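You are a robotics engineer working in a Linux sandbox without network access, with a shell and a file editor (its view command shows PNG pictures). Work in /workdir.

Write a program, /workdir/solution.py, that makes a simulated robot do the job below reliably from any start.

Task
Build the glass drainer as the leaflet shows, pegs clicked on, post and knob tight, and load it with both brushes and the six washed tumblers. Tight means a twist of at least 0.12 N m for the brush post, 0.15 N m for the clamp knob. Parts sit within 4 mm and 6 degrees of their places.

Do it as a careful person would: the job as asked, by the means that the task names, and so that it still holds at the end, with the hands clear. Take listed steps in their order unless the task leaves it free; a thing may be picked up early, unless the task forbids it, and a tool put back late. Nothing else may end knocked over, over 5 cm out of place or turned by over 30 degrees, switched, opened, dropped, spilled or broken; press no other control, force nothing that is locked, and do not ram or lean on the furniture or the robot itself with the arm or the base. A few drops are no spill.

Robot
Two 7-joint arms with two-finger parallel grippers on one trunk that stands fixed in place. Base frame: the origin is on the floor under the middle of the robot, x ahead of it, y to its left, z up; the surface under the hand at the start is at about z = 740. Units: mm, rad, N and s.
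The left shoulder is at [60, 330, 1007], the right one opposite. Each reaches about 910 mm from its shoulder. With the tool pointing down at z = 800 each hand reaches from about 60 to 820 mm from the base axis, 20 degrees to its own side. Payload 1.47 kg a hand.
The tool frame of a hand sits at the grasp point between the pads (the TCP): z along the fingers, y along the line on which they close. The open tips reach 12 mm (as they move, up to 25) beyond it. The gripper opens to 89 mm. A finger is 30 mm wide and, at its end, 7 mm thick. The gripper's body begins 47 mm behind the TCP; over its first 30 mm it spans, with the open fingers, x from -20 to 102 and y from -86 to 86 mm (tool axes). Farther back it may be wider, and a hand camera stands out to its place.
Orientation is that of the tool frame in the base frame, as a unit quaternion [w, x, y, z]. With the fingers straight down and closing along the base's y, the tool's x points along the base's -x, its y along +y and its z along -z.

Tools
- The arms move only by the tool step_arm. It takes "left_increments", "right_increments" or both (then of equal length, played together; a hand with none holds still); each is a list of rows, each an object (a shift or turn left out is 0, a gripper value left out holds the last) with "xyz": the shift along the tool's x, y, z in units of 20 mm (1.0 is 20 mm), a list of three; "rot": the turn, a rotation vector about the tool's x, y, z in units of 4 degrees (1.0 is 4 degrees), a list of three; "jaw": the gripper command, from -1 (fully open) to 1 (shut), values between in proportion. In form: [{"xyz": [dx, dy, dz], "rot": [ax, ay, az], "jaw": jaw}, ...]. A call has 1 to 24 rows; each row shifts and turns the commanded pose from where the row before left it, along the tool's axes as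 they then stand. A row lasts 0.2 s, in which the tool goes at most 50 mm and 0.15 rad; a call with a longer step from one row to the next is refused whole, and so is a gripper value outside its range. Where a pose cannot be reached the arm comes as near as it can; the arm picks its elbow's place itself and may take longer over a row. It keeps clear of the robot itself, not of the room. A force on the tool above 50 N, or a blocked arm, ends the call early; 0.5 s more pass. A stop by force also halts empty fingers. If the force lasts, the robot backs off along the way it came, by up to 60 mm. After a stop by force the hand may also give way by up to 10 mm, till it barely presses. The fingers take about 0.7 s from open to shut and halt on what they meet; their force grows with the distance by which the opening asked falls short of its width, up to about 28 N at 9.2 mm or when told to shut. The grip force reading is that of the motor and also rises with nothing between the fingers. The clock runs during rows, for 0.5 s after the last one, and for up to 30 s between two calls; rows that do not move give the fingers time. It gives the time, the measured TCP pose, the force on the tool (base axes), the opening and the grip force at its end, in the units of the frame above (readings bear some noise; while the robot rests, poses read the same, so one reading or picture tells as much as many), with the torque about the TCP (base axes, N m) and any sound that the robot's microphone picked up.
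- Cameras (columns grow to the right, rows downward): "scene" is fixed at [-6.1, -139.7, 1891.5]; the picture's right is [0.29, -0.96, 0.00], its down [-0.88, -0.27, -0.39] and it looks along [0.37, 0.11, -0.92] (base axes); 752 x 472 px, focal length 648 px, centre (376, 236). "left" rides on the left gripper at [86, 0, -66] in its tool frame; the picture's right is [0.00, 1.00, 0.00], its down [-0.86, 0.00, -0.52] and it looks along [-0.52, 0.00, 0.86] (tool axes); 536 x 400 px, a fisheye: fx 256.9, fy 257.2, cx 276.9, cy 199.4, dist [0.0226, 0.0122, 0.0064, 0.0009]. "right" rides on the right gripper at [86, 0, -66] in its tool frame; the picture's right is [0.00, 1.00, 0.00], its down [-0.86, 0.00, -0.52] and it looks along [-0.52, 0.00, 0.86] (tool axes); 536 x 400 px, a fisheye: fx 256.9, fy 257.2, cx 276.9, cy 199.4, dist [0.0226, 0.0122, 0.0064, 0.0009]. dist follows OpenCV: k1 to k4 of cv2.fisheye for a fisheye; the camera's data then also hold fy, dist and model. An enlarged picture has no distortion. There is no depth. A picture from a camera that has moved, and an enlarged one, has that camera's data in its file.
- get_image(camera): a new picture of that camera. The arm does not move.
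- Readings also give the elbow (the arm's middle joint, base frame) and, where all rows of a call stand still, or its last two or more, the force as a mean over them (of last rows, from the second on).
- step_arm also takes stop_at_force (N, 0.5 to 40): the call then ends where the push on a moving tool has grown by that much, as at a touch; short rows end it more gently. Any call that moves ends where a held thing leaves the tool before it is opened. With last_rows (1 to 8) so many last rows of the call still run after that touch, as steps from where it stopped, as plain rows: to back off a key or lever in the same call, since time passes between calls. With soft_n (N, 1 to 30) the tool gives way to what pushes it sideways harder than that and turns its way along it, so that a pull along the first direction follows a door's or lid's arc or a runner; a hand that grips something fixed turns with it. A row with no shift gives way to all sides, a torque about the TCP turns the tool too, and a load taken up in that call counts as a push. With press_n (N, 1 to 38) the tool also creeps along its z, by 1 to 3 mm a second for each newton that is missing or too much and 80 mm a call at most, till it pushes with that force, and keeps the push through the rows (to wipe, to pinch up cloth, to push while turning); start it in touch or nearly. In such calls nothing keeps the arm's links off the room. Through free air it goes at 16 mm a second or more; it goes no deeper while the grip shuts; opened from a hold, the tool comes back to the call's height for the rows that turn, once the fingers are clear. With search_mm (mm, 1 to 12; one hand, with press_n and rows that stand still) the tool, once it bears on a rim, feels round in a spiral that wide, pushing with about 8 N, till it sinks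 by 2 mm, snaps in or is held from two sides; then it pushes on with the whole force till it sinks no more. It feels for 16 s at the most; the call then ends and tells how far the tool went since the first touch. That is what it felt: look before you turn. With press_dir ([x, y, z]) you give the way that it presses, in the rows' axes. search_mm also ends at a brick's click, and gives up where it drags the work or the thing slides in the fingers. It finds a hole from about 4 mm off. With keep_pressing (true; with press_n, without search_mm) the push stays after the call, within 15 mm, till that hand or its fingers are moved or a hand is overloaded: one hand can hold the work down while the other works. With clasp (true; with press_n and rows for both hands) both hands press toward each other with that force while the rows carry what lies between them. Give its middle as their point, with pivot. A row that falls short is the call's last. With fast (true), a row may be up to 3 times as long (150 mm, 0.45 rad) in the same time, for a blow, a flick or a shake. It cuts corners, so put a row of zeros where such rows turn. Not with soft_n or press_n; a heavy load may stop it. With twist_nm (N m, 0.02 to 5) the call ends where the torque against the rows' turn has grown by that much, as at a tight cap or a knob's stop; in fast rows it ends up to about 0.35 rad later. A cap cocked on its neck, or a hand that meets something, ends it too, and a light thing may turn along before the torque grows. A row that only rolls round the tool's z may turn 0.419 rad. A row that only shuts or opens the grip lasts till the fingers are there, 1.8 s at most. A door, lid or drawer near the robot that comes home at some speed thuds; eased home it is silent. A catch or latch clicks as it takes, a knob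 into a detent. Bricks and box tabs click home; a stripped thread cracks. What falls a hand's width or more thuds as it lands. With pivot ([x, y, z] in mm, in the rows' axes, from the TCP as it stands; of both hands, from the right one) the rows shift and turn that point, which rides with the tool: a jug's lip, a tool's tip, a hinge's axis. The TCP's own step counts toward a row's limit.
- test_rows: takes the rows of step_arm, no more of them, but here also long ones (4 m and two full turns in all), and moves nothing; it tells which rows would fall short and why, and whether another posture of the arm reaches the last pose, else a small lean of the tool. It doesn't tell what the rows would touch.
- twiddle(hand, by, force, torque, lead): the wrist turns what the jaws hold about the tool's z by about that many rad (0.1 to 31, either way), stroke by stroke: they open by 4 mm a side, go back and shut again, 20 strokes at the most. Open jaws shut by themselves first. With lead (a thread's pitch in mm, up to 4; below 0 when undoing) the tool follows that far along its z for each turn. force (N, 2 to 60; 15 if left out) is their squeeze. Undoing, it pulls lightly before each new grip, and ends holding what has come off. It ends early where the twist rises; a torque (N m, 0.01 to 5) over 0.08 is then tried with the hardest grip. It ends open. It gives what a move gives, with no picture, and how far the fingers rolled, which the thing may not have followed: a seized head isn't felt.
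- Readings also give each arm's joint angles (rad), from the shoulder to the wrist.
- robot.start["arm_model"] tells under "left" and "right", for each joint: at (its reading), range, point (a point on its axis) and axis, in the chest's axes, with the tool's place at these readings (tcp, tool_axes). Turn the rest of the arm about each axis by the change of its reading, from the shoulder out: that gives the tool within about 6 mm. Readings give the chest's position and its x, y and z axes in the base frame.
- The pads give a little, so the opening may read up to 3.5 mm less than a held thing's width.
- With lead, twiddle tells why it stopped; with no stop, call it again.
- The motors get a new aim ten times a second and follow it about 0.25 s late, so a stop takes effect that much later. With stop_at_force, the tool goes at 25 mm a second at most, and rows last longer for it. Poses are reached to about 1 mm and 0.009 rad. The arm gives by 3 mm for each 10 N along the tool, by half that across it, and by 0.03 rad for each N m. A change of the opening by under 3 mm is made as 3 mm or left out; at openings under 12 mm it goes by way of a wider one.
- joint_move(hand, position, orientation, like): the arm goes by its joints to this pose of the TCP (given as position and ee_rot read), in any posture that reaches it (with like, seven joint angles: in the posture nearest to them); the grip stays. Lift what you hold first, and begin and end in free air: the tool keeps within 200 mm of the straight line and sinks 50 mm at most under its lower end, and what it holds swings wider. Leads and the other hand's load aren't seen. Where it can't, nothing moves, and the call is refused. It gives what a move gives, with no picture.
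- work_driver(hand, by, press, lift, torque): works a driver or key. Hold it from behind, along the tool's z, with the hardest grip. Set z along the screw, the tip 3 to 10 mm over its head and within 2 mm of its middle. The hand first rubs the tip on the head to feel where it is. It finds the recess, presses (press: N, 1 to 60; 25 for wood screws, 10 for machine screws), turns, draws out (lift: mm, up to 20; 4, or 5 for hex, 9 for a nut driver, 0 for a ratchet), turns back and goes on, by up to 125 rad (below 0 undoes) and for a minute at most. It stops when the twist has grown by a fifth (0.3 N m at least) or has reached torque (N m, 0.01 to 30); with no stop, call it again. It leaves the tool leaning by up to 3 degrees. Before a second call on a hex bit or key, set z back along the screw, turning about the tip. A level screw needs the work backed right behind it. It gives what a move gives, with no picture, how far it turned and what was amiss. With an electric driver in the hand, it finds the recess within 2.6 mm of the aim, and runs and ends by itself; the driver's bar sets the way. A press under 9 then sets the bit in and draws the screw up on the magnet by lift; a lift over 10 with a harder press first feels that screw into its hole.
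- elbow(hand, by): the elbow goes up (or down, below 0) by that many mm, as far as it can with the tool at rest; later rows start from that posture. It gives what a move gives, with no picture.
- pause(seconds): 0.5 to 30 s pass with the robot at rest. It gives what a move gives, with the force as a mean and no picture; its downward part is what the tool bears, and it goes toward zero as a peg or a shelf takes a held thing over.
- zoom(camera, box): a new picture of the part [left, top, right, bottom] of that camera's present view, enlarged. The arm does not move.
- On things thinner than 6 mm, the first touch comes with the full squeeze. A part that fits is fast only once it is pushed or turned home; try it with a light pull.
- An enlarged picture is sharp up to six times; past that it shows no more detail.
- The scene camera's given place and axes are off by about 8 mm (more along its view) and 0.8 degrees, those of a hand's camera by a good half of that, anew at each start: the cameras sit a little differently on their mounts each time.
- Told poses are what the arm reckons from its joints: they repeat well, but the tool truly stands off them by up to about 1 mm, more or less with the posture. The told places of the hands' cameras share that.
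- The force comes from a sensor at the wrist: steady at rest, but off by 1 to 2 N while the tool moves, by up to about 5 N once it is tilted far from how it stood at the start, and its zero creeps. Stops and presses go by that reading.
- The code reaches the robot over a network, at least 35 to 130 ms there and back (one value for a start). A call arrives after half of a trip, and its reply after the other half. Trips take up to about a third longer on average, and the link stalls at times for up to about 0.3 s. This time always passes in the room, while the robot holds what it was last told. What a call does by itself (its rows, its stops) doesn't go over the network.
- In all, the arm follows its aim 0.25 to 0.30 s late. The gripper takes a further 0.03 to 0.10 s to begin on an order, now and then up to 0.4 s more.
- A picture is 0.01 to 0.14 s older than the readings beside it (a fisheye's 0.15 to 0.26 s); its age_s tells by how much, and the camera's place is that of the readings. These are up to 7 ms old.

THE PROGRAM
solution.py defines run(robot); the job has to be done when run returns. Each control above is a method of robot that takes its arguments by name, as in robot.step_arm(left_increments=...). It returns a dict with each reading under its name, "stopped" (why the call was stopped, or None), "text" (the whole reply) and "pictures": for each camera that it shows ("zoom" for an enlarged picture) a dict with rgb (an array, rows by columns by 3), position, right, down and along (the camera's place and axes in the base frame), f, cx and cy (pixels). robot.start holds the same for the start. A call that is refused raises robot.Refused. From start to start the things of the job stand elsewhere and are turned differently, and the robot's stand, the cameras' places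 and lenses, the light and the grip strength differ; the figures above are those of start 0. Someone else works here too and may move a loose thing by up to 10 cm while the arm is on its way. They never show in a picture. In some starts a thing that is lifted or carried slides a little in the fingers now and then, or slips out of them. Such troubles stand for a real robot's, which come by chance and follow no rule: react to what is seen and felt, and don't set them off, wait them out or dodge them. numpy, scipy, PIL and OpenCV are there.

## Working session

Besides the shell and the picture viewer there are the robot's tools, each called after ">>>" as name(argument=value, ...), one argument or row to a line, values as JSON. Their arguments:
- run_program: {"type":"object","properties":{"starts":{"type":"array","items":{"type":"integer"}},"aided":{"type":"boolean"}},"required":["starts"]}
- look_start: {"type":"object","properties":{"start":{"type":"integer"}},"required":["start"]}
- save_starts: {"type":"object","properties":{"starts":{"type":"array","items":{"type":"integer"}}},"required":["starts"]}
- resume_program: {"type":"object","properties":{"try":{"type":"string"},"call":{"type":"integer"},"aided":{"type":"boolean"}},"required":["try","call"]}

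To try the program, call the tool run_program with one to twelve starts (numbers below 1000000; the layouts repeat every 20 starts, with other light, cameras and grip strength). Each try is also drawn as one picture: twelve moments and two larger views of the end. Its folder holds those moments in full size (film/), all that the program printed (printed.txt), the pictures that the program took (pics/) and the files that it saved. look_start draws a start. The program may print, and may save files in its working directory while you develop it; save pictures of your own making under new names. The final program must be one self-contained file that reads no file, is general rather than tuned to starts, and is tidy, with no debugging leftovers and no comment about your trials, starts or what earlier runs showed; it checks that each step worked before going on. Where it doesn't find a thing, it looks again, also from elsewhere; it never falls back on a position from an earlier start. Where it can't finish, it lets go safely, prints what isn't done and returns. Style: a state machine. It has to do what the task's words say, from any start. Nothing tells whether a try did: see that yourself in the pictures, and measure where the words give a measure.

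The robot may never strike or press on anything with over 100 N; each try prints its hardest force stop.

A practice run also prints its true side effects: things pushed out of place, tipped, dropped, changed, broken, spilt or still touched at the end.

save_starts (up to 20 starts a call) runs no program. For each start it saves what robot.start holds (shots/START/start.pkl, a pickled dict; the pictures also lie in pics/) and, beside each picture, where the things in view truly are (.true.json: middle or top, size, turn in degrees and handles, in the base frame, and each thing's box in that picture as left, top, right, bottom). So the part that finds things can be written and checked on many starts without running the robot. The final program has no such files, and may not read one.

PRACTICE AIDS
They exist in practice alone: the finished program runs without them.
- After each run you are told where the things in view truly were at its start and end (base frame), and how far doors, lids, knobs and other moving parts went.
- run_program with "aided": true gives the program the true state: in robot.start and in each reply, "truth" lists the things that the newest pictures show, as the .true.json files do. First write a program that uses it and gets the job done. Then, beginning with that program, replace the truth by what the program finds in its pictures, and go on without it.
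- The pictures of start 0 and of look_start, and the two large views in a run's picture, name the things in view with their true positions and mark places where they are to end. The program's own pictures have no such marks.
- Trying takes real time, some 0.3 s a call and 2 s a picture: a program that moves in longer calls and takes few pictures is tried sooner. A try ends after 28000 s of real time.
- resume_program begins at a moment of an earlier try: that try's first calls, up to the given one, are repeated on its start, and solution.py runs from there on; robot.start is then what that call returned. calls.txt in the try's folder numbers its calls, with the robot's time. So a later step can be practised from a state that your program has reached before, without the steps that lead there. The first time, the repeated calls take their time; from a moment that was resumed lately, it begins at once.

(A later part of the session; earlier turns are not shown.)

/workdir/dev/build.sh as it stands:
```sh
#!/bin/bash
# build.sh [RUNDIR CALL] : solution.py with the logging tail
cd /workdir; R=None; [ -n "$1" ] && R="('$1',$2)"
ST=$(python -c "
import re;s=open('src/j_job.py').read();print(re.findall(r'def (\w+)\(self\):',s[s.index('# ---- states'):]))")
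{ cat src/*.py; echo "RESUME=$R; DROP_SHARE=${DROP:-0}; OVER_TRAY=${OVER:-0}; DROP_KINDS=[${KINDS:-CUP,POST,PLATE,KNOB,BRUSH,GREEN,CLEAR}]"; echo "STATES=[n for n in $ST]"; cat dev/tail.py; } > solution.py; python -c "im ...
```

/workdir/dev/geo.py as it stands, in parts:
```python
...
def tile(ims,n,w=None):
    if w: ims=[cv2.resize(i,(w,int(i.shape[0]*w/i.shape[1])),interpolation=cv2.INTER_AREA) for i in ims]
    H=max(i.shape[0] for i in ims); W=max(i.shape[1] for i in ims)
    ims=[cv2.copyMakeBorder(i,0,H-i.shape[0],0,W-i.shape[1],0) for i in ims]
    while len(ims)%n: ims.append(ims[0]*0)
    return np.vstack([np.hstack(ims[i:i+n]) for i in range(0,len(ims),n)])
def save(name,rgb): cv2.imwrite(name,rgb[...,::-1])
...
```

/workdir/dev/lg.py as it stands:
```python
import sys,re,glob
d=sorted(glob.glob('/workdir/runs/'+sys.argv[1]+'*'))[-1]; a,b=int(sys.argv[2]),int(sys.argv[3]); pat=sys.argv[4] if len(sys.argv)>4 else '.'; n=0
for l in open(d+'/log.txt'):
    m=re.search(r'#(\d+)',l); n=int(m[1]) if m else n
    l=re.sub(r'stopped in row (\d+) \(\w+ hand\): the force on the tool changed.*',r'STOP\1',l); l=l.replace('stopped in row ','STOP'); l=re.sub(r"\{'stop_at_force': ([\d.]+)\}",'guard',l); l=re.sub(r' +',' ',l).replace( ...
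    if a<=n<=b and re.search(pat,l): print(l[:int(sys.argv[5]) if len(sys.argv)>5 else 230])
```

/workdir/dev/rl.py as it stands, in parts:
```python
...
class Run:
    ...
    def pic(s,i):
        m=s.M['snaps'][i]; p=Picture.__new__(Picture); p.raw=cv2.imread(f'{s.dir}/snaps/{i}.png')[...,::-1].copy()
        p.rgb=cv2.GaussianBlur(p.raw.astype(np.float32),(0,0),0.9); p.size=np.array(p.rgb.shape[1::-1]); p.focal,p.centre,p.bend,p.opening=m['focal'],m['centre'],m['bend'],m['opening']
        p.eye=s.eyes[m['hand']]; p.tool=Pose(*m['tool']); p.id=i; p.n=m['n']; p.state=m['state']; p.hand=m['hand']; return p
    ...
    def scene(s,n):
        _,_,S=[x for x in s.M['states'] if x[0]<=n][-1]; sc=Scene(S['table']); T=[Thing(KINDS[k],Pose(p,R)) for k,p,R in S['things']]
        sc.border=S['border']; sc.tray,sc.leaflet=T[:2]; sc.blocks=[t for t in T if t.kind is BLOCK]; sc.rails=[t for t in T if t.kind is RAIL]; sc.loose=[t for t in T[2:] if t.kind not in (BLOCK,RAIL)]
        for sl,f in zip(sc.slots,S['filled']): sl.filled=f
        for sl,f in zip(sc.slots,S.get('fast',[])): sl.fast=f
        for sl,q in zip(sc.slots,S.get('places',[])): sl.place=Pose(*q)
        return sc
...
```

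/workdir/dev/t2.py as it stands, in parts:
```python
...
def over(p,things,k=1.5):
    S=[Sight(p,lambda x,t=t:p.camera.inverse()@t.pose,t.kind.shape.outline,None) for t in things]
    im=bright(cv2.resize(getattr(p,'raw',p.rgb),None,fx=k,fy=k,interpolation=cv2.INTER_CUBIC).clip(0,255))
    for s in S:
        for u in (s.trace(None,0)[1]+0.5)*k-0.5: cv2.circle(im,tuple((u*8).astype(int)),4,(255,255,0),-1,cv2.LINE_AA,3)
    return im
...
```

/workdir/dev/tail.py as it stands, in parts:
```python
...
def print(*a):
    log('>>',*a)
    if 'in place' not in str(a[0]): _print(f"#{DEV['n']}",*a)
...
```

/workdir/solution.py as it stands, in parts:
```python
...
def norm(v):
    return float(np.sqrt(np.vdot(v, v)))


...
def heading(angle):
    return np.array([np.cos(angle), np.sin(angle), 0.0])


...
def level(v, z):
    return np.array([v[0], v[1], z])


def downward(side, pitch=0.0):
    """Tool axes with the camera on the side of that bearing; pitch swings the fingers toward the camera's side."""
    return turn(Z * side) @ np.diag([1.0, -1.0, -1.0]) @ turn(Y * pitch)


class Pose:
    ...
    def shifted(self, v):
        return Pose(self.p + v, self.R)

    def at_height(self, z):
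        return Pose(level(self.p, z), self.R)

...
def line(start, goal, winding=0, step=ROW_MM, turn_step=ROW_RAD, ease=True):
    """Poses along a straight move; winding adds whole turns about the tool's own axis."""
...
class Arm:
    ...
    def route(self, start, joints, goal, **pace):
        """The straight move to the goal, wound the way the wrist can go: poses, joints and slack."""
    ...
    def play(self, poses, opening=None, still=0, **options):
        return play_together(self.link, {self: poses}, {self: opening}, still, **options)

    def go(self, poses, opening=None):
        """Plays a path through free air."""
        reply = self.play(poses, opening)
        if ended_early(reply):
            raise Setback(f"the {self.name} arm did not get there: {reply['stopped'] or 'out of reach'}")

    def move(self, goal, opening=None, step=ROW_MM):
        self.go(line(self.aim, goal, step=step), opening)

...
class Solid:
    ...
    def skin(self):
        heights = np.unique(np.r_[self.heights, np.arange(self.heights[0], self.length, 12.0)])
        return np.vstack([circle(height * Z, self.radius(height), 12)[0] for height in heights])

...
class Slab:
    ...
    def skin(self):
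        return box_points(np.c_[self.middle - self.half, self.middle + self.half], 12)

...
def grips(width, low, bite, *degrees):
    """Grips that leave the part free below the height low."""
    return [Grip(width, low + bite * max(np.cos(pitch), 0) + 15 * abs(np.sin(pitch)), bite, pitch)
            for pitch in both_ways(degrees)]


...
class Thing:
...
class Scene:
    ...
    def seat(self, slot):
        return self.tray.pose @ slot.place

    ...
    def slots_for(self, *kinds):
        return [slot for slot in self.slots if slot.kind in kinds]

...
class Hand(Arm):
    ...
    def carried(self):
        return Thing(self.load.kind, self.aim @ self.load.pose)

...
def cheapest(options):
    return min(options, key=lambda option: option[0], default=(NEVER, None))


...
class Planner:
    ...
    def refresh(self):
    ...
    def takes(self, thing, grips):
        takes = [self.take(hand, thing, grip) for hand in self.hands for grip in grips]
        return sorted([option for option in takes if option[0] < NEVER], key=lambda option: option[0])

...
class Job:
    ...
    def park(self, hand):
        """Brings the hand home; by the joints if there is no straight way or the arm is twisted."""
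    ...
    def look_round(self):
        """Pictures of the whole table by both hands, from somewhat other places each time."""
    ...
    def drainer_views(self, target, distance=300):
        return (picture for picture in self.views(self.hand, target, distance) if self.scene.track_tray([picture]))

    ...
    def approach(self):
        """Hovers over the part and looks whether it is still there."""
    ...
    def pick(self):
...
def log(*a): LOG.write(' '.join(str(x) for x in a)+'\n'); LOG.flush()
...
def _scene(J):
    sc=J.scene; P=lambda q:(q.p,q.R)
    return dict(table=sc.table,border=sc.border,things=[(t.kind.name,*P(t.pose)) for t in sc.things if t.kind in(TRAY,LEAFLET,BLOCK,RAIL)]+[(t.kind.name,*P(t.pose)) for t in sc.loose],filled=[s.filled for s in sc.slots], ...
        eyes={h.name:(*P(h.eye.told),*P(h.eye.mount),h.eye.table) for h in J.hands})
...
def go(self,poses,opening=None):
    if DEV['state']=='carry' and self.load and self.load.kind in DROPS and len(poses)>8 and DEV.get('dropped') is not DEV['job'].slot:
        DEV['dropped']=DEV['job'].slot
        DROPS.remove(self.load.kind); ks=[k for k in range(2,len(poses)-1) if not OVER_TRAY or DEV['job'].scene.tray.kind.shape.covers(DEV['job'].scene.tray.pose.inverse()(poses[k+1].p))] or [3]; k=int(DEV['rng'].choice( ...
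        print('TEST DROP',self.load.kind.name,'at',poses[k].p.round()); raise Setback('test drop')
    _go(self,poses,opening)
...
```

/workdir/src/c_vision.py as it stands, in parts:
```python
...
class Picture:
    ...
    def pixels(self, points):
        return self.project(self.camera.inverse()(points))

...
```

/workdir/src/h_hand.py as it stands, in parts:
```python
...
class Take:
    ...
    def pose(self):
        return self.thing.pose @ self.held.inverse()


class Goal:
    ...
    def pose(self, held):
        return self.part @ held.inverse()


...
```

```bash
cd /workdir; cat tmp/dry.txt | cut -c1-330; python dev/lg.py 030 529 686 'found|plan|>>|== sco' 260;  python dev/lg.py 030 686 790 . 200
```

```text
0 t39 rows2014 pegR78^ pegR pegL78^ pegL pegR78^ pegR pegR78^ pegR pegR78^ pegR pegL105_ pegL78^ pegL cupR cupR posR plaR knoR bruL bruR-15 greL greL greL cleL cleL cleL (106, 'pegL105_ take')
1 t34 rows1871 pegR85^ pegR pegR78^ pegR pegR78^ pegR pegR78^ pegR pegR78^ pegR pegL-105_ pegL85^ pegL cupR cupR-15 posR plaR knoR bruR bruR-15 greL greL greL cleL cleL cleL15 (81, 'plaR0 take')
2 t41 rows2196 pegR78^ pegR pegR78^ pegR pegR85^ pegR pegR-105_ pegR85^ pegR pegR-105_ pegR78^ pegR pegR120_ pegR78^ pegR cupR cupR posR plaL-36 knoR bruR bruL greL greL greL cleL cleL cleL (101, 'pegR78^ take')
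3 t28 rows1825 pegR85^ pegL pegR78^ pegR pegR85^ pegR pegR78^ pegR pegR78^ pegR pegR120_ pegR85^ pegR cupR cupR posR plaR24 knoR bruR bruR greL greL greL15 cleL cleL cleL15 (96, 'pegR78^ take')
4 t36 rows1882 pegL85^ pegL pegR78^ pegR pegR78^ pegR pegR-120_ pegR78^ pegR pegL105_ pegL78^ pegL pegR120_ pegR78^ pegR cupR cupR posR plaR12 knoR bruR-15 bruR greL greL greL cleL cleL cleL15 (90, 'plaR12 take')
5 t40 rows1929 pegR85^ pegL pegR78^ pegR pegR85^ pegR pegR120_ pegR78^ pegR pegR-105_ pegR78^ pegR pegR120_ pegR78^ pegR cupR cupR15 posR plaR knoR bruR bruR greL greL greL15 cleL cleL cleL15 (123, 'pegR85^ take')
6 t37 rows2119 pegR78^ pegR pegR78^ pegR pegR78^ pegR pegR78^ pegR pegL-120_ pegL78^ pegL pegL120_ pegL85^ pegL cupL cupR posR plaR knoL bruL bruR-15 greR greL greL cleL cleL cleL-15 (92, 'pegL120_ take')
7 t33 rows1765 pegR78^ pegR12 pegR78^ pegR pegR78^ pegR pegR85^ pegR pegR120_ pegR78^ pegR pegR105_ pegR78^ pegR cupR cupR posR plaR knoR bruR bruR greL greL greL cleL cleL cleL15 (133, 'pegR85^ take')
8 t34 rows2042 pegL78^ pegL pegR85^ pegR12 pegR85^ pegR pegL78^ pegL pegR-105_ pegR78^ pegR pegR95_ pegR85^ pegR cupL15 cupR posR plaL knoL bruR bruR greL greL greL15 cleL cleL cleL15 (82, 'pegL78^ take')
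9 t35 rows2050 pegL78^ pegL pegR78^ pegR pegR78^ pegR pegR-120_ pegR78^ pegR pegR-120_ pegR78^ pegR pegR120_ pegR78^ pegR cupR cupR-15 posR plaL-24 knoR bruR bruR greL greL greL cleL cleL cleL15 (96, 'pegR78^ take')
10 t33 rows1960 pegR78^ pegL pegR85^ pegR pegR85^ pegR pegR78^ pegR pegR78^ pegR pegL120_ pegL78^ pegL cupR cupR posR plaL36 knoL bruR bruR greL greL greL cleL cleL cleL15 (98, 'pegR78^ take')
11 t40 rows1954 pegR78^ pegL pegR78^ pegL pegR78^ pegR pegR78^ pegL pegR-120_ pegR78^ pegR pegR105_ pegR85^ pegR cupL cupR posR plaL-24 knoL bruR bruR greL greL greL cleL cleL cleL (108, 'pegR78^ take')
12 t38 rows2018 pegR78^ pegR pegR85^ pegR pegR85^ pegR pegR85^ pegR pegR120_ pegR78^ pegR pegR-120_ pegR78^ pegR cupR cupR posR plaR knoL bruL bruR greL greL greL cleL cleL cleL (115, 'pegR85^ take')
13 t26 rows1880 pegR78^ pegR pegR78^ pegR pegR78^ pegR pegR78^ pegR pegR78^ pegR pegR120_ pegR85^ pegR cupR cupR posR plaL-24 knoR bruR bruR greL greL greL15 cleL cleL cleL15 (90, 'pegR120_ take')
14 t39 rows2016 pegR78^ pegR pegR85^ pegR pegR85^ pegR pegR85^ pegR pegR-120_ pegR78^ pegR pegR120_ pegR78^ pegR cupL cupL posR plaR12 knoR bruR bruL greL greL greL cleL cleL cleL (113, 'pegR85^ take')
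15 t58 rows2310 pegR85^ pegR pegR78^ pegR pegR-120_ pegR78^ pegR pegR-120_ pegR78^(tw1.7) pegR pegR120_ pegR78^ pegR pegR154_ pegR85^ pegR12 cupR15 cupR30 posR^ posL plaL knoL bruL15 bruR15 greL15 greL greL cleL30 cleL15 cleL (126, 'pegR154_ take')
16 t38 rows2014 pegR85^ pegR pegR85^ pegR pegR78^ pegR pegR78^ pegR pegR78^ pegR pegR-120_ pegR78^ pegR cupR(tw1.3) cupR posR greL^ greL^ plaR knoR bruR bruR-15 greL greL greL cleL cleL cleL15 (111, 'pegR85^ take')
17 t41 rows2094 pegR78^ pegR pegR78^ pegR pegR-120_ pegR78^ pegR pegR105_ pegR78^ pegR pegR-120_ pegR78^ pegR pegL105_ pegL85^ pegL cupR cupL posR plaR knoR bruR bruR-15 greL greL greL cleL cleL cleL15 (121, 'pegL105_ take')
18 t44 rows2130 pegR85^ pegR pegR78^ pegR pegR105_ pegR85^ pegR pegR120_ pegR78^ pegR pegR-120_ pegR78^ pegL pegL105_ pegL85^ pegL cupL-15 cupL-15 posL plaL-36 knoL bruL bruR greL greL greL cleL cleL cleL (72, 'pegL105_ take')
19 t36 rows2111 pegR85^ pegL pegR85^ pegL pegR85^ pegR12 pegR78^ pegL pegR-105_ pegR78^ pegL pegR135_ pegR78^ pegR cupR cupL15 posR plaL knoL bruR bruR15 greL greL greL cleL cleL cleL15 (93, 'pegR78^ take')
 plan left pitch 0 [474.7 466.8 740.] -> [518.2 163.3 750.7] slot
>> TEST DROP green tumbler at [518. 164. 918.]
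>> setback in carry: test drop
 found gre(642,241,740):0.63/0.83 gre(499,277,740):0.62/0.77 cle(479,534,740):0.63/0.73 cle(583,506,740):0.57/0.66 cle(606,372,740):0.58/0.56 gre(518,163,751):0.54/0.87 blo(434,-275,740):0.87/0.76
 plan left pitch 0 [518. 163.2 751.1] -> [519.5 162.7 751.3] slot
 plan left pitch 0 [499.3 277.3 740.] -> [521.9 80.9 750.9] slot
>> TEST DROP green tumbler at [522. 81. 912.]
>> setback in carry: test drop
 found cle(584,506,740):0.60/0.71 cle(479,533,740):0.63/0.65 gre(642,242,740):0.63/0.61 cle(606,372,740):0.58/0.59 gre(523,81,751):0.62/0.78 blo(434,-275,740):0.87/0.76
 plan left pitch 0 [523.5 81.5 750.9] -> [522.9 80.8 751.1] slot
 plan left pitch 0 [642.3 241.6 740.] -> [525.9 -1.2 750.9] slot
>> TEST DROP green tumbler at [550. 50. 933.]
>> setback in carry: test drop
 found gre_(641,269,769):0.77/0.71 cle(477,530,740):0.64/0.69 cle(584,506,740):0.60/0.67 cle(606,371,740):0.56/0.53 blo(434,-275,740):0.88/0.83
 plan left pitch -90 [640.8 269.4 769.3] -> [500.3 279.8 768.5] table
 plan left pitch -45 [500. 280. 769.3] -> [526.8 -0.9 751.4] slot
 plan left pitch 0 [477.1 530.5 740.] -> [432.6 158.9 751.] slot
 #686 t1444 9 L guard [479.4 533.5 817.6] w 72.3 F [0. 0.1 -0.7]
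 #687 t1446 1 L [479.4 533.1 817.8] w 50.2 F [0.3 -0.2 -0.9]
== carry #687 t1446 real2312 clear tumbler
 #688 t1450 16 L [434.3 182.2 907.6] w 50.2 F [0.3 0.3 -2.]
 #689 t1451 3 L [432.2 158.8 911.4] w 60.4 F [0.2 0.3 -1.2]
>> TEST DROP clear tumbler at [433. 166. 910.]
!! setback test drop
>> setback in carry: test drop
== recover #689 t1451 real2324 clear tumbler
 #690 t1452 1 L [432.2 158.8 911.4] w 64.4 F [0.2 0.2 -1.2]
== survey #690 t1452 real2325 clear tumbler
 #691 t1456 15 L [490.7 670.6 1039.3] w 64.4 F [0. 0.5 -0.8]
 #692 t1458 joint_move R [490.4 -669.8 1040.2] w 88.8 F [0.1 0.5 -0.2]
 #693 t1461 11 L [349.3 282.3 1078.8] w 88.4 F [0.5 0.4 -1.1]
 #697 t1464 6 L [480.2 211.2 1080.8] w 88.4 F [0.1 0.4 -1.2]
 #701 t1468 8 L [699.4 372.3 1069.8] w 88.4 F [0.1 0.1 -1.1]
 #705 t1473 10 L [430.2 492.2 1060.3] w 88.4 F [0.6 0. -0.5]
 #709 t1478 8 L [489.6 670. 1040.6] w 88.4 F [0.7 0.3 -0.8]
 fit 24 tray pic42 e3 sup 0.84 tool-d [1. -0.3 -0.5] mid [1. -0.3 -0.5] rot [-0. -0. 0.1] at [482. 36.2 740.6]
 found cle(584,506,740):0.59/0.68 cle(606,372,740):0.58/0.58 cle(411,181,752):0.57/0.47 blo(433,-275,740):0.88/0.79
== choose #709 t1478 real2382 clear tumbler
 plan left pitch 0 [410.6 180.8 751.9] -> [433.8 159.4 751.4] slot
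== approach #709 t1478 real2382 clear tumbler
 #710 t1486 17 L [416. 181.2 884.9] w 72.3 F [0.2 0.3 -0.8]
 fit 25 clear tumbler pic50 e10 sup 0.40 tool-d [4.5 -6.4 -0.4] mid [4.4 -6.5 -0.4] rot [-0.3 0.1 -5.4] at [417.5 184.2 751.9]
== relocate #712 t1487 real2397 clear tumbler
>> looking for the clear tumbler again
 #713 t1490 8 L [406.3 183.4 1005.1] w 88.4 F [0.7 0.2 -1.4]
== choose #715 t1491 real2404 clear tumbler
 plan left pitch 0 [605.8 371.6 740.] -> [433.8 159.4 751.4] slot
== approach #715 t1491 real2404 clear tumbler
 #716 t1495 15 L [606. 371.8 872.1] w 72.3 F [0.4 0.6 -0.5]
 fit 26 clear tumbler pic52 e10 sup 0.70 tool-d [-1. -1.9 0.] mid [-1. -1.9 0.] rot [-0. 0. 0.8] at [604.7 373.4 740.]
== pick #718 t1496 real2412 clear tumbler
 #719 t1497 1 L [604.7 373.6 860.] w 72.3 F [-0.1 0.4 -1.2]
 #720 t1500 9 L guard [604.9 372.9 816.9] w 72.3 F [0. 0.4 -0.9]
 #721 t1501 1 L [604.8 372.8 817.8] w 49.5 F [-0.2 0.2 -1.]
== carry #721 t1501 real2421 clear tumbler
 #722 t1507 23 L [436.1 158.7 916.5] w 49.5 F [2.6 0.5 6.3]
 fit 27 clear tumbler pic53 e3 sup 0.90 tool-d [-8.6 0.1 -0.4] mid [-2.7 0.3 -0.] rot [0.4 -8.3 0.] at [426.7 165.7 833.8]
>> the clear tumbler has slid in the fingers
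== carry #724 t1508 real2447 clear tumbler
 #725 t1512 16 L [432.3 161.5 911.3] w 49.5 F [0.3 0.3 -1.6]
 fit 28 clear tumbler pic54 e3 sup 0.92 tool-d [-0.6 0.4 1.4] mid [-1.2 0.3 1.4] rot [-0.1 0.8 -0.] at [433.4 159.3 832.1]
== insert #727 t1513 real2461 clear tumbler
 fit 29 tray pic55 e3 sup 0.98 tool-d [-0.4 1.2 0.] mid [-0.4 1.2 0.] rot [0. 0. -0.] at [480.9 35.9 739.9]
 #729 t1515 4 L [434.6 159.3 905.8] w 49.5 F [1.4 -1.9 6.]
 #730 t1519 19 L guard [432.7 159.4 843.3] w 50.2 F [2.3 -0.8 -2.1] STOP17 heard: pop
 #731 t1520 4 L {'press_n': 5} [433.2 159.3 842.5] w 50.2 F [1.9 -1.5 4.]
 gap clear tumbler 5N before 13.2 after 12.4 off [1.1 -0.6]
 #732 t1521 1 L [432.5 159.8 843.5] w 50.2 F [1.9 -0.9 -1.1]
 #733 t1523 5 L [433.8 160.7 888.3] w 50.2 F [0.4 0.1 -2.6]
 #734 t1526 17 L guard [433.9 160.2 843.4] w 49.5 F [1.3 -1. -1.3] STOP14
 #735 t1528 4 L {'press_n': 5} [434.6 160. 842.2] w 49.5 F [1.7 -2.3 3.1]
 gap clear tumbler 5N before 13.3 after 12.1 off [2.5 0.1]
 #736 t1528 1 L [433.4 160.7 843.3] w 49.5 F [1.6 -1.3 -1.7]
 #737 t1530 5 L [428.5 160.9 888.] w 49.5 F [0.3 0.4 -2.1]
 #738 t1533 17 L guard [428.3 160.5 848.] w 49.5 F [0.5 0.1 -2.2] STOP13
 #739 t1534 4 L {'press_n': 5} [429.7 160.5 844.8] w 49.5 F [1.3 -1.1 3.7]
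 gap clear tumbler 5N before 17.9 after 14.7 off [-2.4 0.6]
 #740 t1535 1 L [428.2 160.6 846.] w 49.5 F [2.4 -0.3 -1.2]
 #741 t1537 5 L [431.2 163.5 887.6] w 49.5 F [0.3 0. -2.3]
 #742 t1540 17 L guard [431.9 162.3 844.7] w 49.5 F [1.7 -0.7 -1.8] STOP14
 #743 t1542 4 L {'press_n': 5} [432.5 162.1 843.7] w 49.5 F [1.2 -1.7 4.5]
 gap clear tumbler 5N before 14.6 after 13.6 off [0.4 2.2]
 #744 t1542 1 L [431.8 162.9 845.] w 49.5 F [2. -1.2 -2.]
 #745 t1544 5 L [429.4 158.4 888.2] w 49.5 F [0.1 -0.1 -2.5]
 #746 t1547 17 L guard [429.9 157.8 844.3] w 49.5 F [1.6 -1.3 -0.9] STOP14
 #747 t1549 4 L {'press_n': 5} [430.6 158.2 843.7] w 49.5 F [1.7 -1.3 4.]
 gap clear tumbler 5N before 14.2 after 13.6 off [-1.5 -1.7]
 #748 t1550 1 L [429.2 158.3 844.9] w 49.5 F [1.7 -0.6 -1.9]
 #749 t1551 5 L [429.8 162.3 888.1] w 49.5 F [0.3 0.1 -2.3]
 #750 t1554 17 L guard [429.1 162.7 848.] w 49.5 F [0.4 0.6 -2.] STOP13
 #751 t1556 4 L {'press_n': 5} [430.9 161.9 844.5] w 49.5 F [1.4 -1.1 3.2]
 gap clear tumbler 5N before 17.9 after 14.4 off [-1.2 2.]
 #752 t1557 1 L [429.5 162.4 845.5] w 49.5 F [2.6 -0.5 -1.1]
 #753 t1558 5 L [432. 158.6 888.2] w 49.5 F [0.3 0.6 -2.6]
 #754 t1562 17 L guard [432.1 158. 843.1] w 49.5 F [1.7 -0.8 -0.4] STOP14
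 #755 t1563 4 L {'press_n': 5} [432.4 157.9 842.1] w 49.5 F [1.6 -1.2 3.8]
 gap clear tumbler 5N before 13.0 after 12.0 off [0.3 -2.]
 #756 t1564 1 L [431.7 158.8 843.8] w 49.5 F [2.1 -0.5 -1.5]
!! setback the clear tumbler did not go in
>> setback in insert: the clear tumbler did not go in
== recover #756 t1564 real2647 clear tumbler
 #757 t1565 4 L [431.6 158.7 868.3] w 49.5 F [0.6 0.6 -2.4]
== carry #757 t1565 real2651 clear tumbler
 #758 t1568 12 L [431.3 159.4 911.3] w 49.5 F [0.5 0.5 -2.1]
 fit 30 clear tumbler pic56 e3 sup 0.57 tool-d [1.7 0.9 6.6] mid [-0.8 0.6 6.4] rot [-0.4 3.6 -0.] at [432.4 156.1 825.8]
>> the clear tumbler has slid in the fingers
== carry #760 t1570 real2663 clear tumbler
 #761 t1573 15 L [434.3 158.3 918.] w 49.5 F [0.5 -0.1 -2.1]
 fit 31 clear tumbler pic57 e3 sup 0.51 tool-d [0.7 0.6 1.2] mid [-1.9 0.5 1.1] rot [-0.1 3.7 -0.] at [432.6 158.3 831.4]
 fit 32 clear tumbler pic57 e9 sup 0.57 tool-d [0.9 1. 2.4] mid [-3.5 0.8 2.4] rot [-0.2 6.1 -0.] at [432.5 157.9 830.1]
>> the clear tumbler has slid in the fingers
== carry #763 t1575 real2679 clear tumbler
 #764 t1579 15 L [440.9 152.9 920.2] w 49.5 F [0.6 -0.2 -2.]
 fit 33 clear tumbler pic58 e3 sup 0.51 tool-d [1.2 -0.5 -0.] mid [1.1 -0.4 -0.] rot [0.1 0.1 0.1] at [434.4 158.3 832.8]
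 fit 34 clear tumbler pic58 e9 sup 0.49 tool-d [6.5 0.6 0.8] mid [3.5 0.3 1.] rot [-0.4 4.3 0.] at [437.5 153.9 831.8]
 fit 35 clear tumbler pic58 e18 sup 0.53 tool-d [-12.5 0.5 1.6] mid [-5.5 0.2 1.9] rot [-0.5 -9.9 0.] at [423.6 166.9 831.8]
== insert #766 t1580 real2692 clear tumbler
 fit 36 tray pic59 e3 sup 0.86 tool-d [-0.1 0.2 0.1] mid [-0.1 0.2 0.1] rot [-0. 0. -0.] at [480.6 35.8 739.9]
 #768 t1582 4 L [439.9 152.7 908.9] w 49.5 F [0.5 0.5 -2.4]
 #769 t1586 19 L guard [441.7 152.9 848.1] w 49.5 F [0.6 0.2 -2.1] STOP18
 #770 t1588 4 L {'press_n': 5} [441.4 152.5 840.] w 49.5 F [1.2 -0.4 1.9]
 gap clear tumbler 5N before 9.8 after 1.7 off [1. -0.4]
== release #770 t1588 real2709 clear tumbler
 #771 t1588 1 L [440.7 152.6 838.9] w 63.4 F [0.7 0.4 -1.2]
 #772 t1590 4 L [440.4 152.8 882.] w 63.4 F [0.7 0.3 -1.2]
== check #772 t1590 real2714 clear tumbler
 #773 t1592 7 L [426.1 162.8 961.7] w 88.8 F [0.4 0.5 -1.4]
 fit 37 tray pic60 e3 sup 0.98 tool-d [-0. -0.1 -0.] mid [-0. -0.1 -0.] rot [-0. 0. 0.] at [480.6 35.8 740.]
 fit 38 clear tumbler pic60 e4 sup 0.46 tool-d [0.8 5.8 0.1] mid [0.8 5.8 0.1] rot [-1.1 0. 6.4] at [428.9 154.2 750.8]
 fit 39 clear tumbler pic60 e12 sup 0.51 tool-d [1.1 5.4 0.2] mid [1.1 5.4 0.2] rot [-1.7 0. 10.] at [429.4 154.3 750.8]
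 #776 t1597 16 L [430.4 153.5 963.3] w 88.8 F [0.8 0.6 -1.6]
 fit 40 tray pic61 e3 sup 0.92 tool-d [0.3 -0.4 -0.] mid [0.3 -0.4 -0.] rot [0. 0. -0.] at [480.4 36.3 740.1]
 fit 41 clear tumbler pic61 e4 sup 0.54 tool-d [-1.6 -3.8 -0.3] mid [-1.6 -3.8 -0.3] rot [0.2 0. -1.4] at [428. 160.1 750.9]
 fit 42 clear tumbler pic61 e12 sup 0.60 tool-d [-1.7 -3.8 -0.3] mid [-1.7 -3.8 -0.3] rot [0.3 0. -1.8] at [427.9 159.9 750.9]
 #779 t1604 24 L [436.3 163.1 962.9] w 88.8 F [0. 0.4 -1.1]
 #780 t1606 4 L [436.7 163.6 962.5] w 88.8 F [0.7 0.1 -1.2]
 fit 43 tray pic62 e3 sup 0.98 tool-d [-0.2 -0.9 0.] mid [-0.2 -0.9 0.] rot [0. 0. -0.] at [481.1 35.6 740.]
 fit 44 clear tumbler pic62 e4 sup 0.23 tool-d [-1.8 -3.5 -0.3] mid [-1.8 -3.5 -0.3] rot [-0. -0. 0.1] at [436.3 157. 750.8]
 fit 45 clear tumbler pic62 e12 sup 0.34 tool-d [3.8 7.6 0.7] mid [3.8 7.6 0.7] rot [-0.1 -0. 0.6] at [424.9 162.3 750.8]
 #783 t1612 24 L [437.1 158.3 963.2] w 88.8 F [0.5 0.4 -1.1]
 #784 t1616 14 L [437.1 155.8 962.5] w 88.8 F [1. 0.3 -1.]
 fit 46 tray pic63 e3 sup 0.99 tool-d [0.6 -0.8 0.] mid [0.6 -0.8 0.] rot [-0. -0. 0.1] at [480.2 35.5 740.1]
 fit 47 clear tumbler pic63 e4 sup 0.36 tool-d [1. -6.6 0.2] mid [1. -6.6 0.2] rot [0.6 -0. -3.4] at [426.6 154.5 750.9]
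 fit 48 clear tumbler pic63 e12 sup 0.52 tool-d [-4.7 -7.2 -0.8] mid [-4.7 -7.2 -0.8] rot [0.8 -0. -4.8] at [430.4 150.1 750.9]
!! setback the clear tumbler is not seen in its place
>> setback in check: the clear tumbler is not seen in its place
== recover #786 t1617 real2756 clear tumbler
== finish #786 t1617 real2756 clear tumbler
 #787 t1621 16 L [489.7 670. 1039.] w 88.8 F [0.4 0.2 -0.7]
>> not done: 2 x clear tumbler, clear tumbler (not seen in its place)
```

```bash
cd /workdir/dev && rm -f ../tmp/*.png; python - <<'E'
from rl import *
R=Run('030'); sc=R.scene(709); T=[t for t in sc.loose if t.pose.p[2]>745]; sc2=R.scene(715); T2=[t for t in sc2.loose]
print([(t.pose.p,t.pose.axis) for t in T],[(t.pose.p,t.pose.axis) for t in T2]); ims=[]
for i in (42,44,45,46,50,51):
    p=R.pic(i); k=3; im=over(p,T,k) if i<50 else over(p,[],k); m=((p.pixels(T[0].middle))*k).astype(int); w=250 if i<50 else 500
    x0,y0=np.clip(m-w,0,[im.shape[1]-2*w,im.shape[0]-2*w]); ims.append(cv2.resize(im[y0:y0+2*w,x0:x0+2*w],(560,560)))
save('/workdir/tmp/a.png',tile(ims,3))
E
```

```text
[(array([410.56, 180.79, 751.94]), array([0.05, 0.  , 1.  ]))] [(array([583.89, 506.34, 740.  ]), array([-0., -0.,  1.])), (array([605.82, 371.6 , 740.  ]), array([ 0., -0.,  1.])), (array([408.23, 221.62, 822.  ]), array([ 0.,  0., -1.]))]
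```

View /workdir/tmp/a.png

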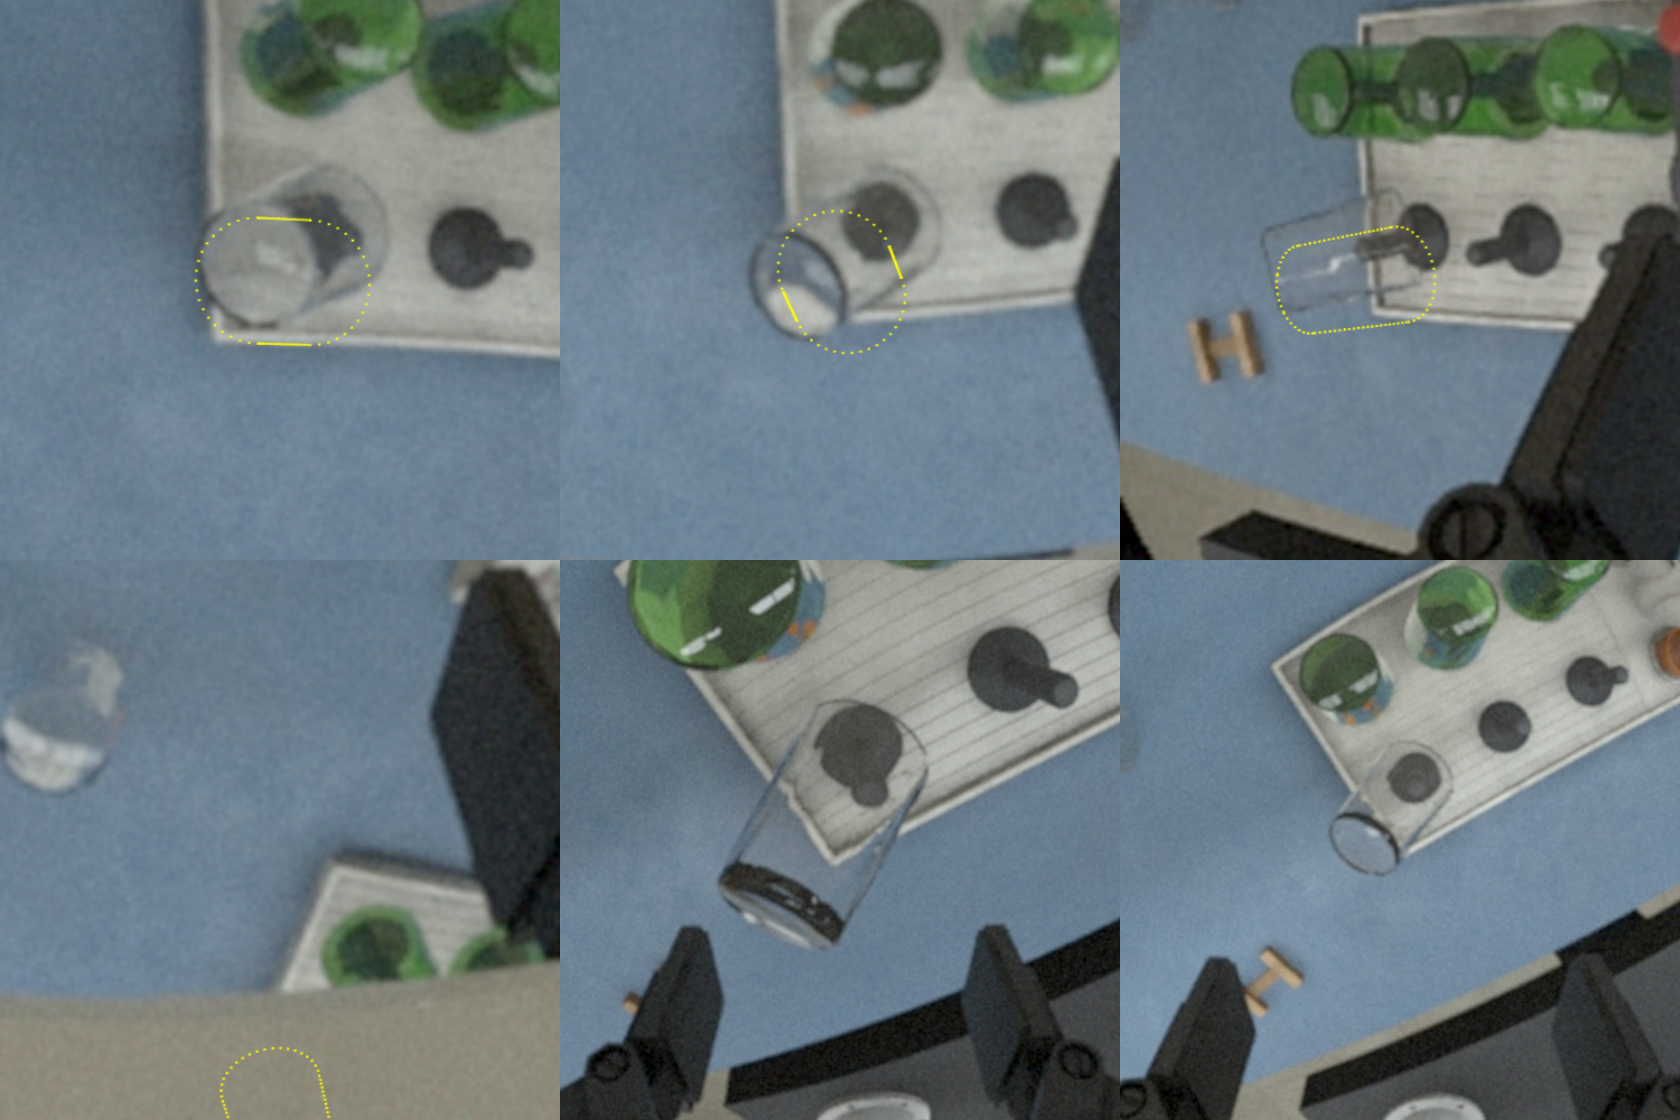

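```bash
cd /workdir && for d in runs/01[6-9]* runs/02[0-7]*; do [ -f $d/log.txt ] || continue; echo "$d picks $(grep -c '^== pick' $d/log.txt) slid $(grep -c 'has slid' $d/log.txt) moved $(grep -c 'looking for' $d/log.txt)"; grep -B2 "^!! setback.*\(left the tool\|slipped out\)" $d/log.txt | grep -v '^!!' | cut -c1-110; done
```

```text
runs/019_start41 picks 43 slid 0 moved 0
runs/021_start41 picks 0 slid 0 moved 0
runs/022_start41 picks 0 slid 0 moved 0
runs/023_start41 picks 8 slid 0 moved 1
runs/026_start42 picks 29 slid 0 moved 1
== carry #79 t170 real243 peg
  #80 t173 24 R  [ 594.4 -430.9  814.6] w 0.0 F [ 0.  -0.2  0. ]  stopped in row 12 stops so far: 1, the harde
runs/026_start55 picks 17 slid 0 moved 2
== carry #91 t188 real269 peg
  #92 t193 24 R  [604.5 -29.9 921.4] w 0.0 F [ 0.1  0.  -0.1]  stopped in row 23 heard: thud
runs/026_start56 picks 30 slid 0 moved 0
== carry #575 t1172 real2305 green tumbler
  #576 t1174 24 L  [550.7 489.9 932.4] w 30.0 F [-0.2 -0.6  2.5]  stopped in row 7  heard: thud
runs/027_start43 picks 24 slid 0 moved 0
runs/027_start46 picks 28 slid 1 moved 0
runs/027_start58 picks 28 slid 4 moved 0
== carry #185 t369 real596 peg
  #186 t372 18 R  [569.1 -10.7 837.9] w 0.0 F [ 0.5 -0.4  0. ]  stopped in row 17 
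```

```bash
cd /workdir && nproc && cat > dev/xs.py <<'E'

def EXPERIMENT(J):
    rng=np.random.default_rng(); sc=J.scene; spots=[]; J.planner.spoilt.clear()
    for kind in XKINDS:
        slots=sc.slots_for(kind); free=[s for s in slots if not s.filled]
        if any(t.kind is kind for t in sc.loose): J.slot=free[0]
        else:
            J.slot=[s for s in slots if s.filled][0]; J.slot.filled=False; sc.loose.append(Thing(kind,sc.seat(J.slot)))
        J.planner.refresh(); things=[t for t in sc.loose if t.kind is kind]
        c,take=cheapest(o for t in things for o in J.planner.takes(t,kind.grips[:3])[:1])
        if take.hand is not J.hand: J.park(J.hand)
        J.hand=h=take.hand; J.take=take
        if J.approach()!=J.pick or J.pick()!=J.carry: continue
        for _ in range(200):
            u=np.array([rng.uniform(-160,XMAX),rng.uniform(-75,75),0])
            if all(norm(u-v)>75 for v in spots): break
        spots.append(u); p=sc.tray.pose(u); low=h.carried.skin[:,2].min()-h.aim.p[2]
        h.move(h.aim.at_height(sc.table+230-low)); d=heading(rng.uniform(0,6.3))
        poses,_,_=h.route(h.aim,h.joints,Pose(level(p-25*d,h.aim.p[2]),downward(0))); h.go(poses)
        z=sc.table+(165 if u[0]>60 and sc.slots[8].filled else 92)-low; h.move(h.aim.at_height(z))
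        h.play(line(h.aim,h.aim.shifted(50*d),step=17,ease=False),h.load_width+14); h.load=None; h.move(h.aim.shifted(100*Z)); log('dropped',kind.name,u)
    n0=len(META['snaps']); DEV['state']='scour'; P=J.look_round()+list(J.drainer_views(sc.tray.pose.p)); META['states'].append((DEV['n'],'data',_scene(J))); META['data']=[p.id for p in P]; META['dropped']=[k.name for k in XKINDS]
    return None
E
mk(){ bash dev/build.sh 026_start42 529; echo "XKINDS=[$1]; XMAX=$2" >> solution.py; cat dev/xs.py >> solution.py; }; mk CLEAR,CLEAR,CLEAR 60
```

```text
2
```

>>> resume_program(
  try="026_start42",
  call=529,
)

```text
start 42: the program ran to its end; ended at 1272 s after 60 calls; force stops 0; side effects: none; picture: runs/031_start42/film.png
truly, at the start (base frame, mm): 
truly, at the end (base frame, mm): 
#589 not done: 3 x green tumbler, 3 x clear tumbler
calls 589 sim 1272 real 174
```

>>> resume_program(
  try="026_start42",
  call=529,
)

```text
start 42: the program ran to its end; ended at 1270 s after 60 calls; force stops 0; side effects: none; picture: runs/032_start42/film.png
truly, at the start (base frame, mm): 
truly, at the end (base frame, mm): 
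#589 not done: 3 x green tumbler, 3 x clear tumbler
calls 589 sim 1270 real 156
```

```bash
cd /workdir; mk(){ bash dev/build.sh 026_start42 529; echo "XKINDS=[$1]; XMAX=$2" >> solution.py; cat dev/xs.py >> solution.py; }; mk GREEN,GREEN,CLEAR 60
```

```text
(no output)
```

>>> resume_program(
  try="026_start42",
  call=529,
)

```text
start 42: the program ran to its end; ended at 1271 s after 60 calls; force stops 0; side effects: none; picture: runs/033_start42/film.png
truly, at the start (base frame, mm): 
truly, at the end (base frame, mm): 
#589 not done: 3 x green tumbler, 3 x clear tumbler
calls 589 sim 1271 real 165
```

```bash
cd /workdir; mk(){ bash dev/build.sh 026_start42 529; echo "XKINDS=[$1]; XMAX=$2" >> solution.py; cat dev/xs.py >> solution.py; }; mk BRUSH,BRUSH 150; sed -i 's/if any(t.kind is kind for t in sc.loose)/if kind is not BRUSH/' solution.py
```

```text
(no output)
```

>>> resume_program(
  try="026_start42",
  call=529,
)

```text
start 42: the program ran to its end; ended at 1250 s after 50 calls; force stops 0; side effects: none; picture: runs/034_start42/film.png
truly, at the start (base frame, mm): 
truly, at the end (base frame, mm): 
#579 not done: 2 x brush, 3 x green tumbler, 3 x clear tumbler
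calls 579 sim 1250 real 135
```

```bash
cd /workdir/dev; rm -f ../tmp/*.png; cat > q4.py <<'E'
from rl import *
ims=[]
for r in sys.argv[1:]:
    R=Run(r); print(r,R.M.get('data'),[l.strip() for l in open(R.dir+'/log.txt') if l.startswith('dropped')])
    for i in R.M['data'][8:10]: ims.append(cv2.resize(R.pic(i).raw[0:330,60:500],(660,495),interpolation=cv2.INTER_CUBIC))
save('/workdir/tmp/a.png',tile(ims,2 if len(ims)<5 else 3))
E
python q4.py 031 032 033 034
```

```text
031 [3, 4, 5, 6, 7, 8, 9, 10, 11, 12, 13] ['dropped clear tumbler [-119.2  -26.9    0. ]', 'dropped clear tumbler [-67.   33.5   0. ]', 'dropped clear tumbler [ 43.8 -41.9   0. ]']
032 [3, 4, 5, 6, 7, 8, 9, 10, 11, 12, 13] ['dropped clear tumbler [-65.4 -49.9   0. ]', 'dropped clear tumbler [-40.6  26.    0. ]', 'dropped clear tumbler [-146.8  -40.2    0. ]']
033 [3, 4, 5, 6, 7, 8, 9, 10, 11, 12, 13] ['dropped green tumbler [-137.3    6.4    0. ]', 'dropped green tumbler [-62.3 -30.2   0. ]', 'dropped clear tumbler [37.6 12.   0. ]']
034 [2, 3, 4, 5, 6, 7, 8, 9, 10, 11, 12] ['dropped brush [-42.3 -52.8   0. ]', 'dropped brush [58.5 72.1  0. ]']
```

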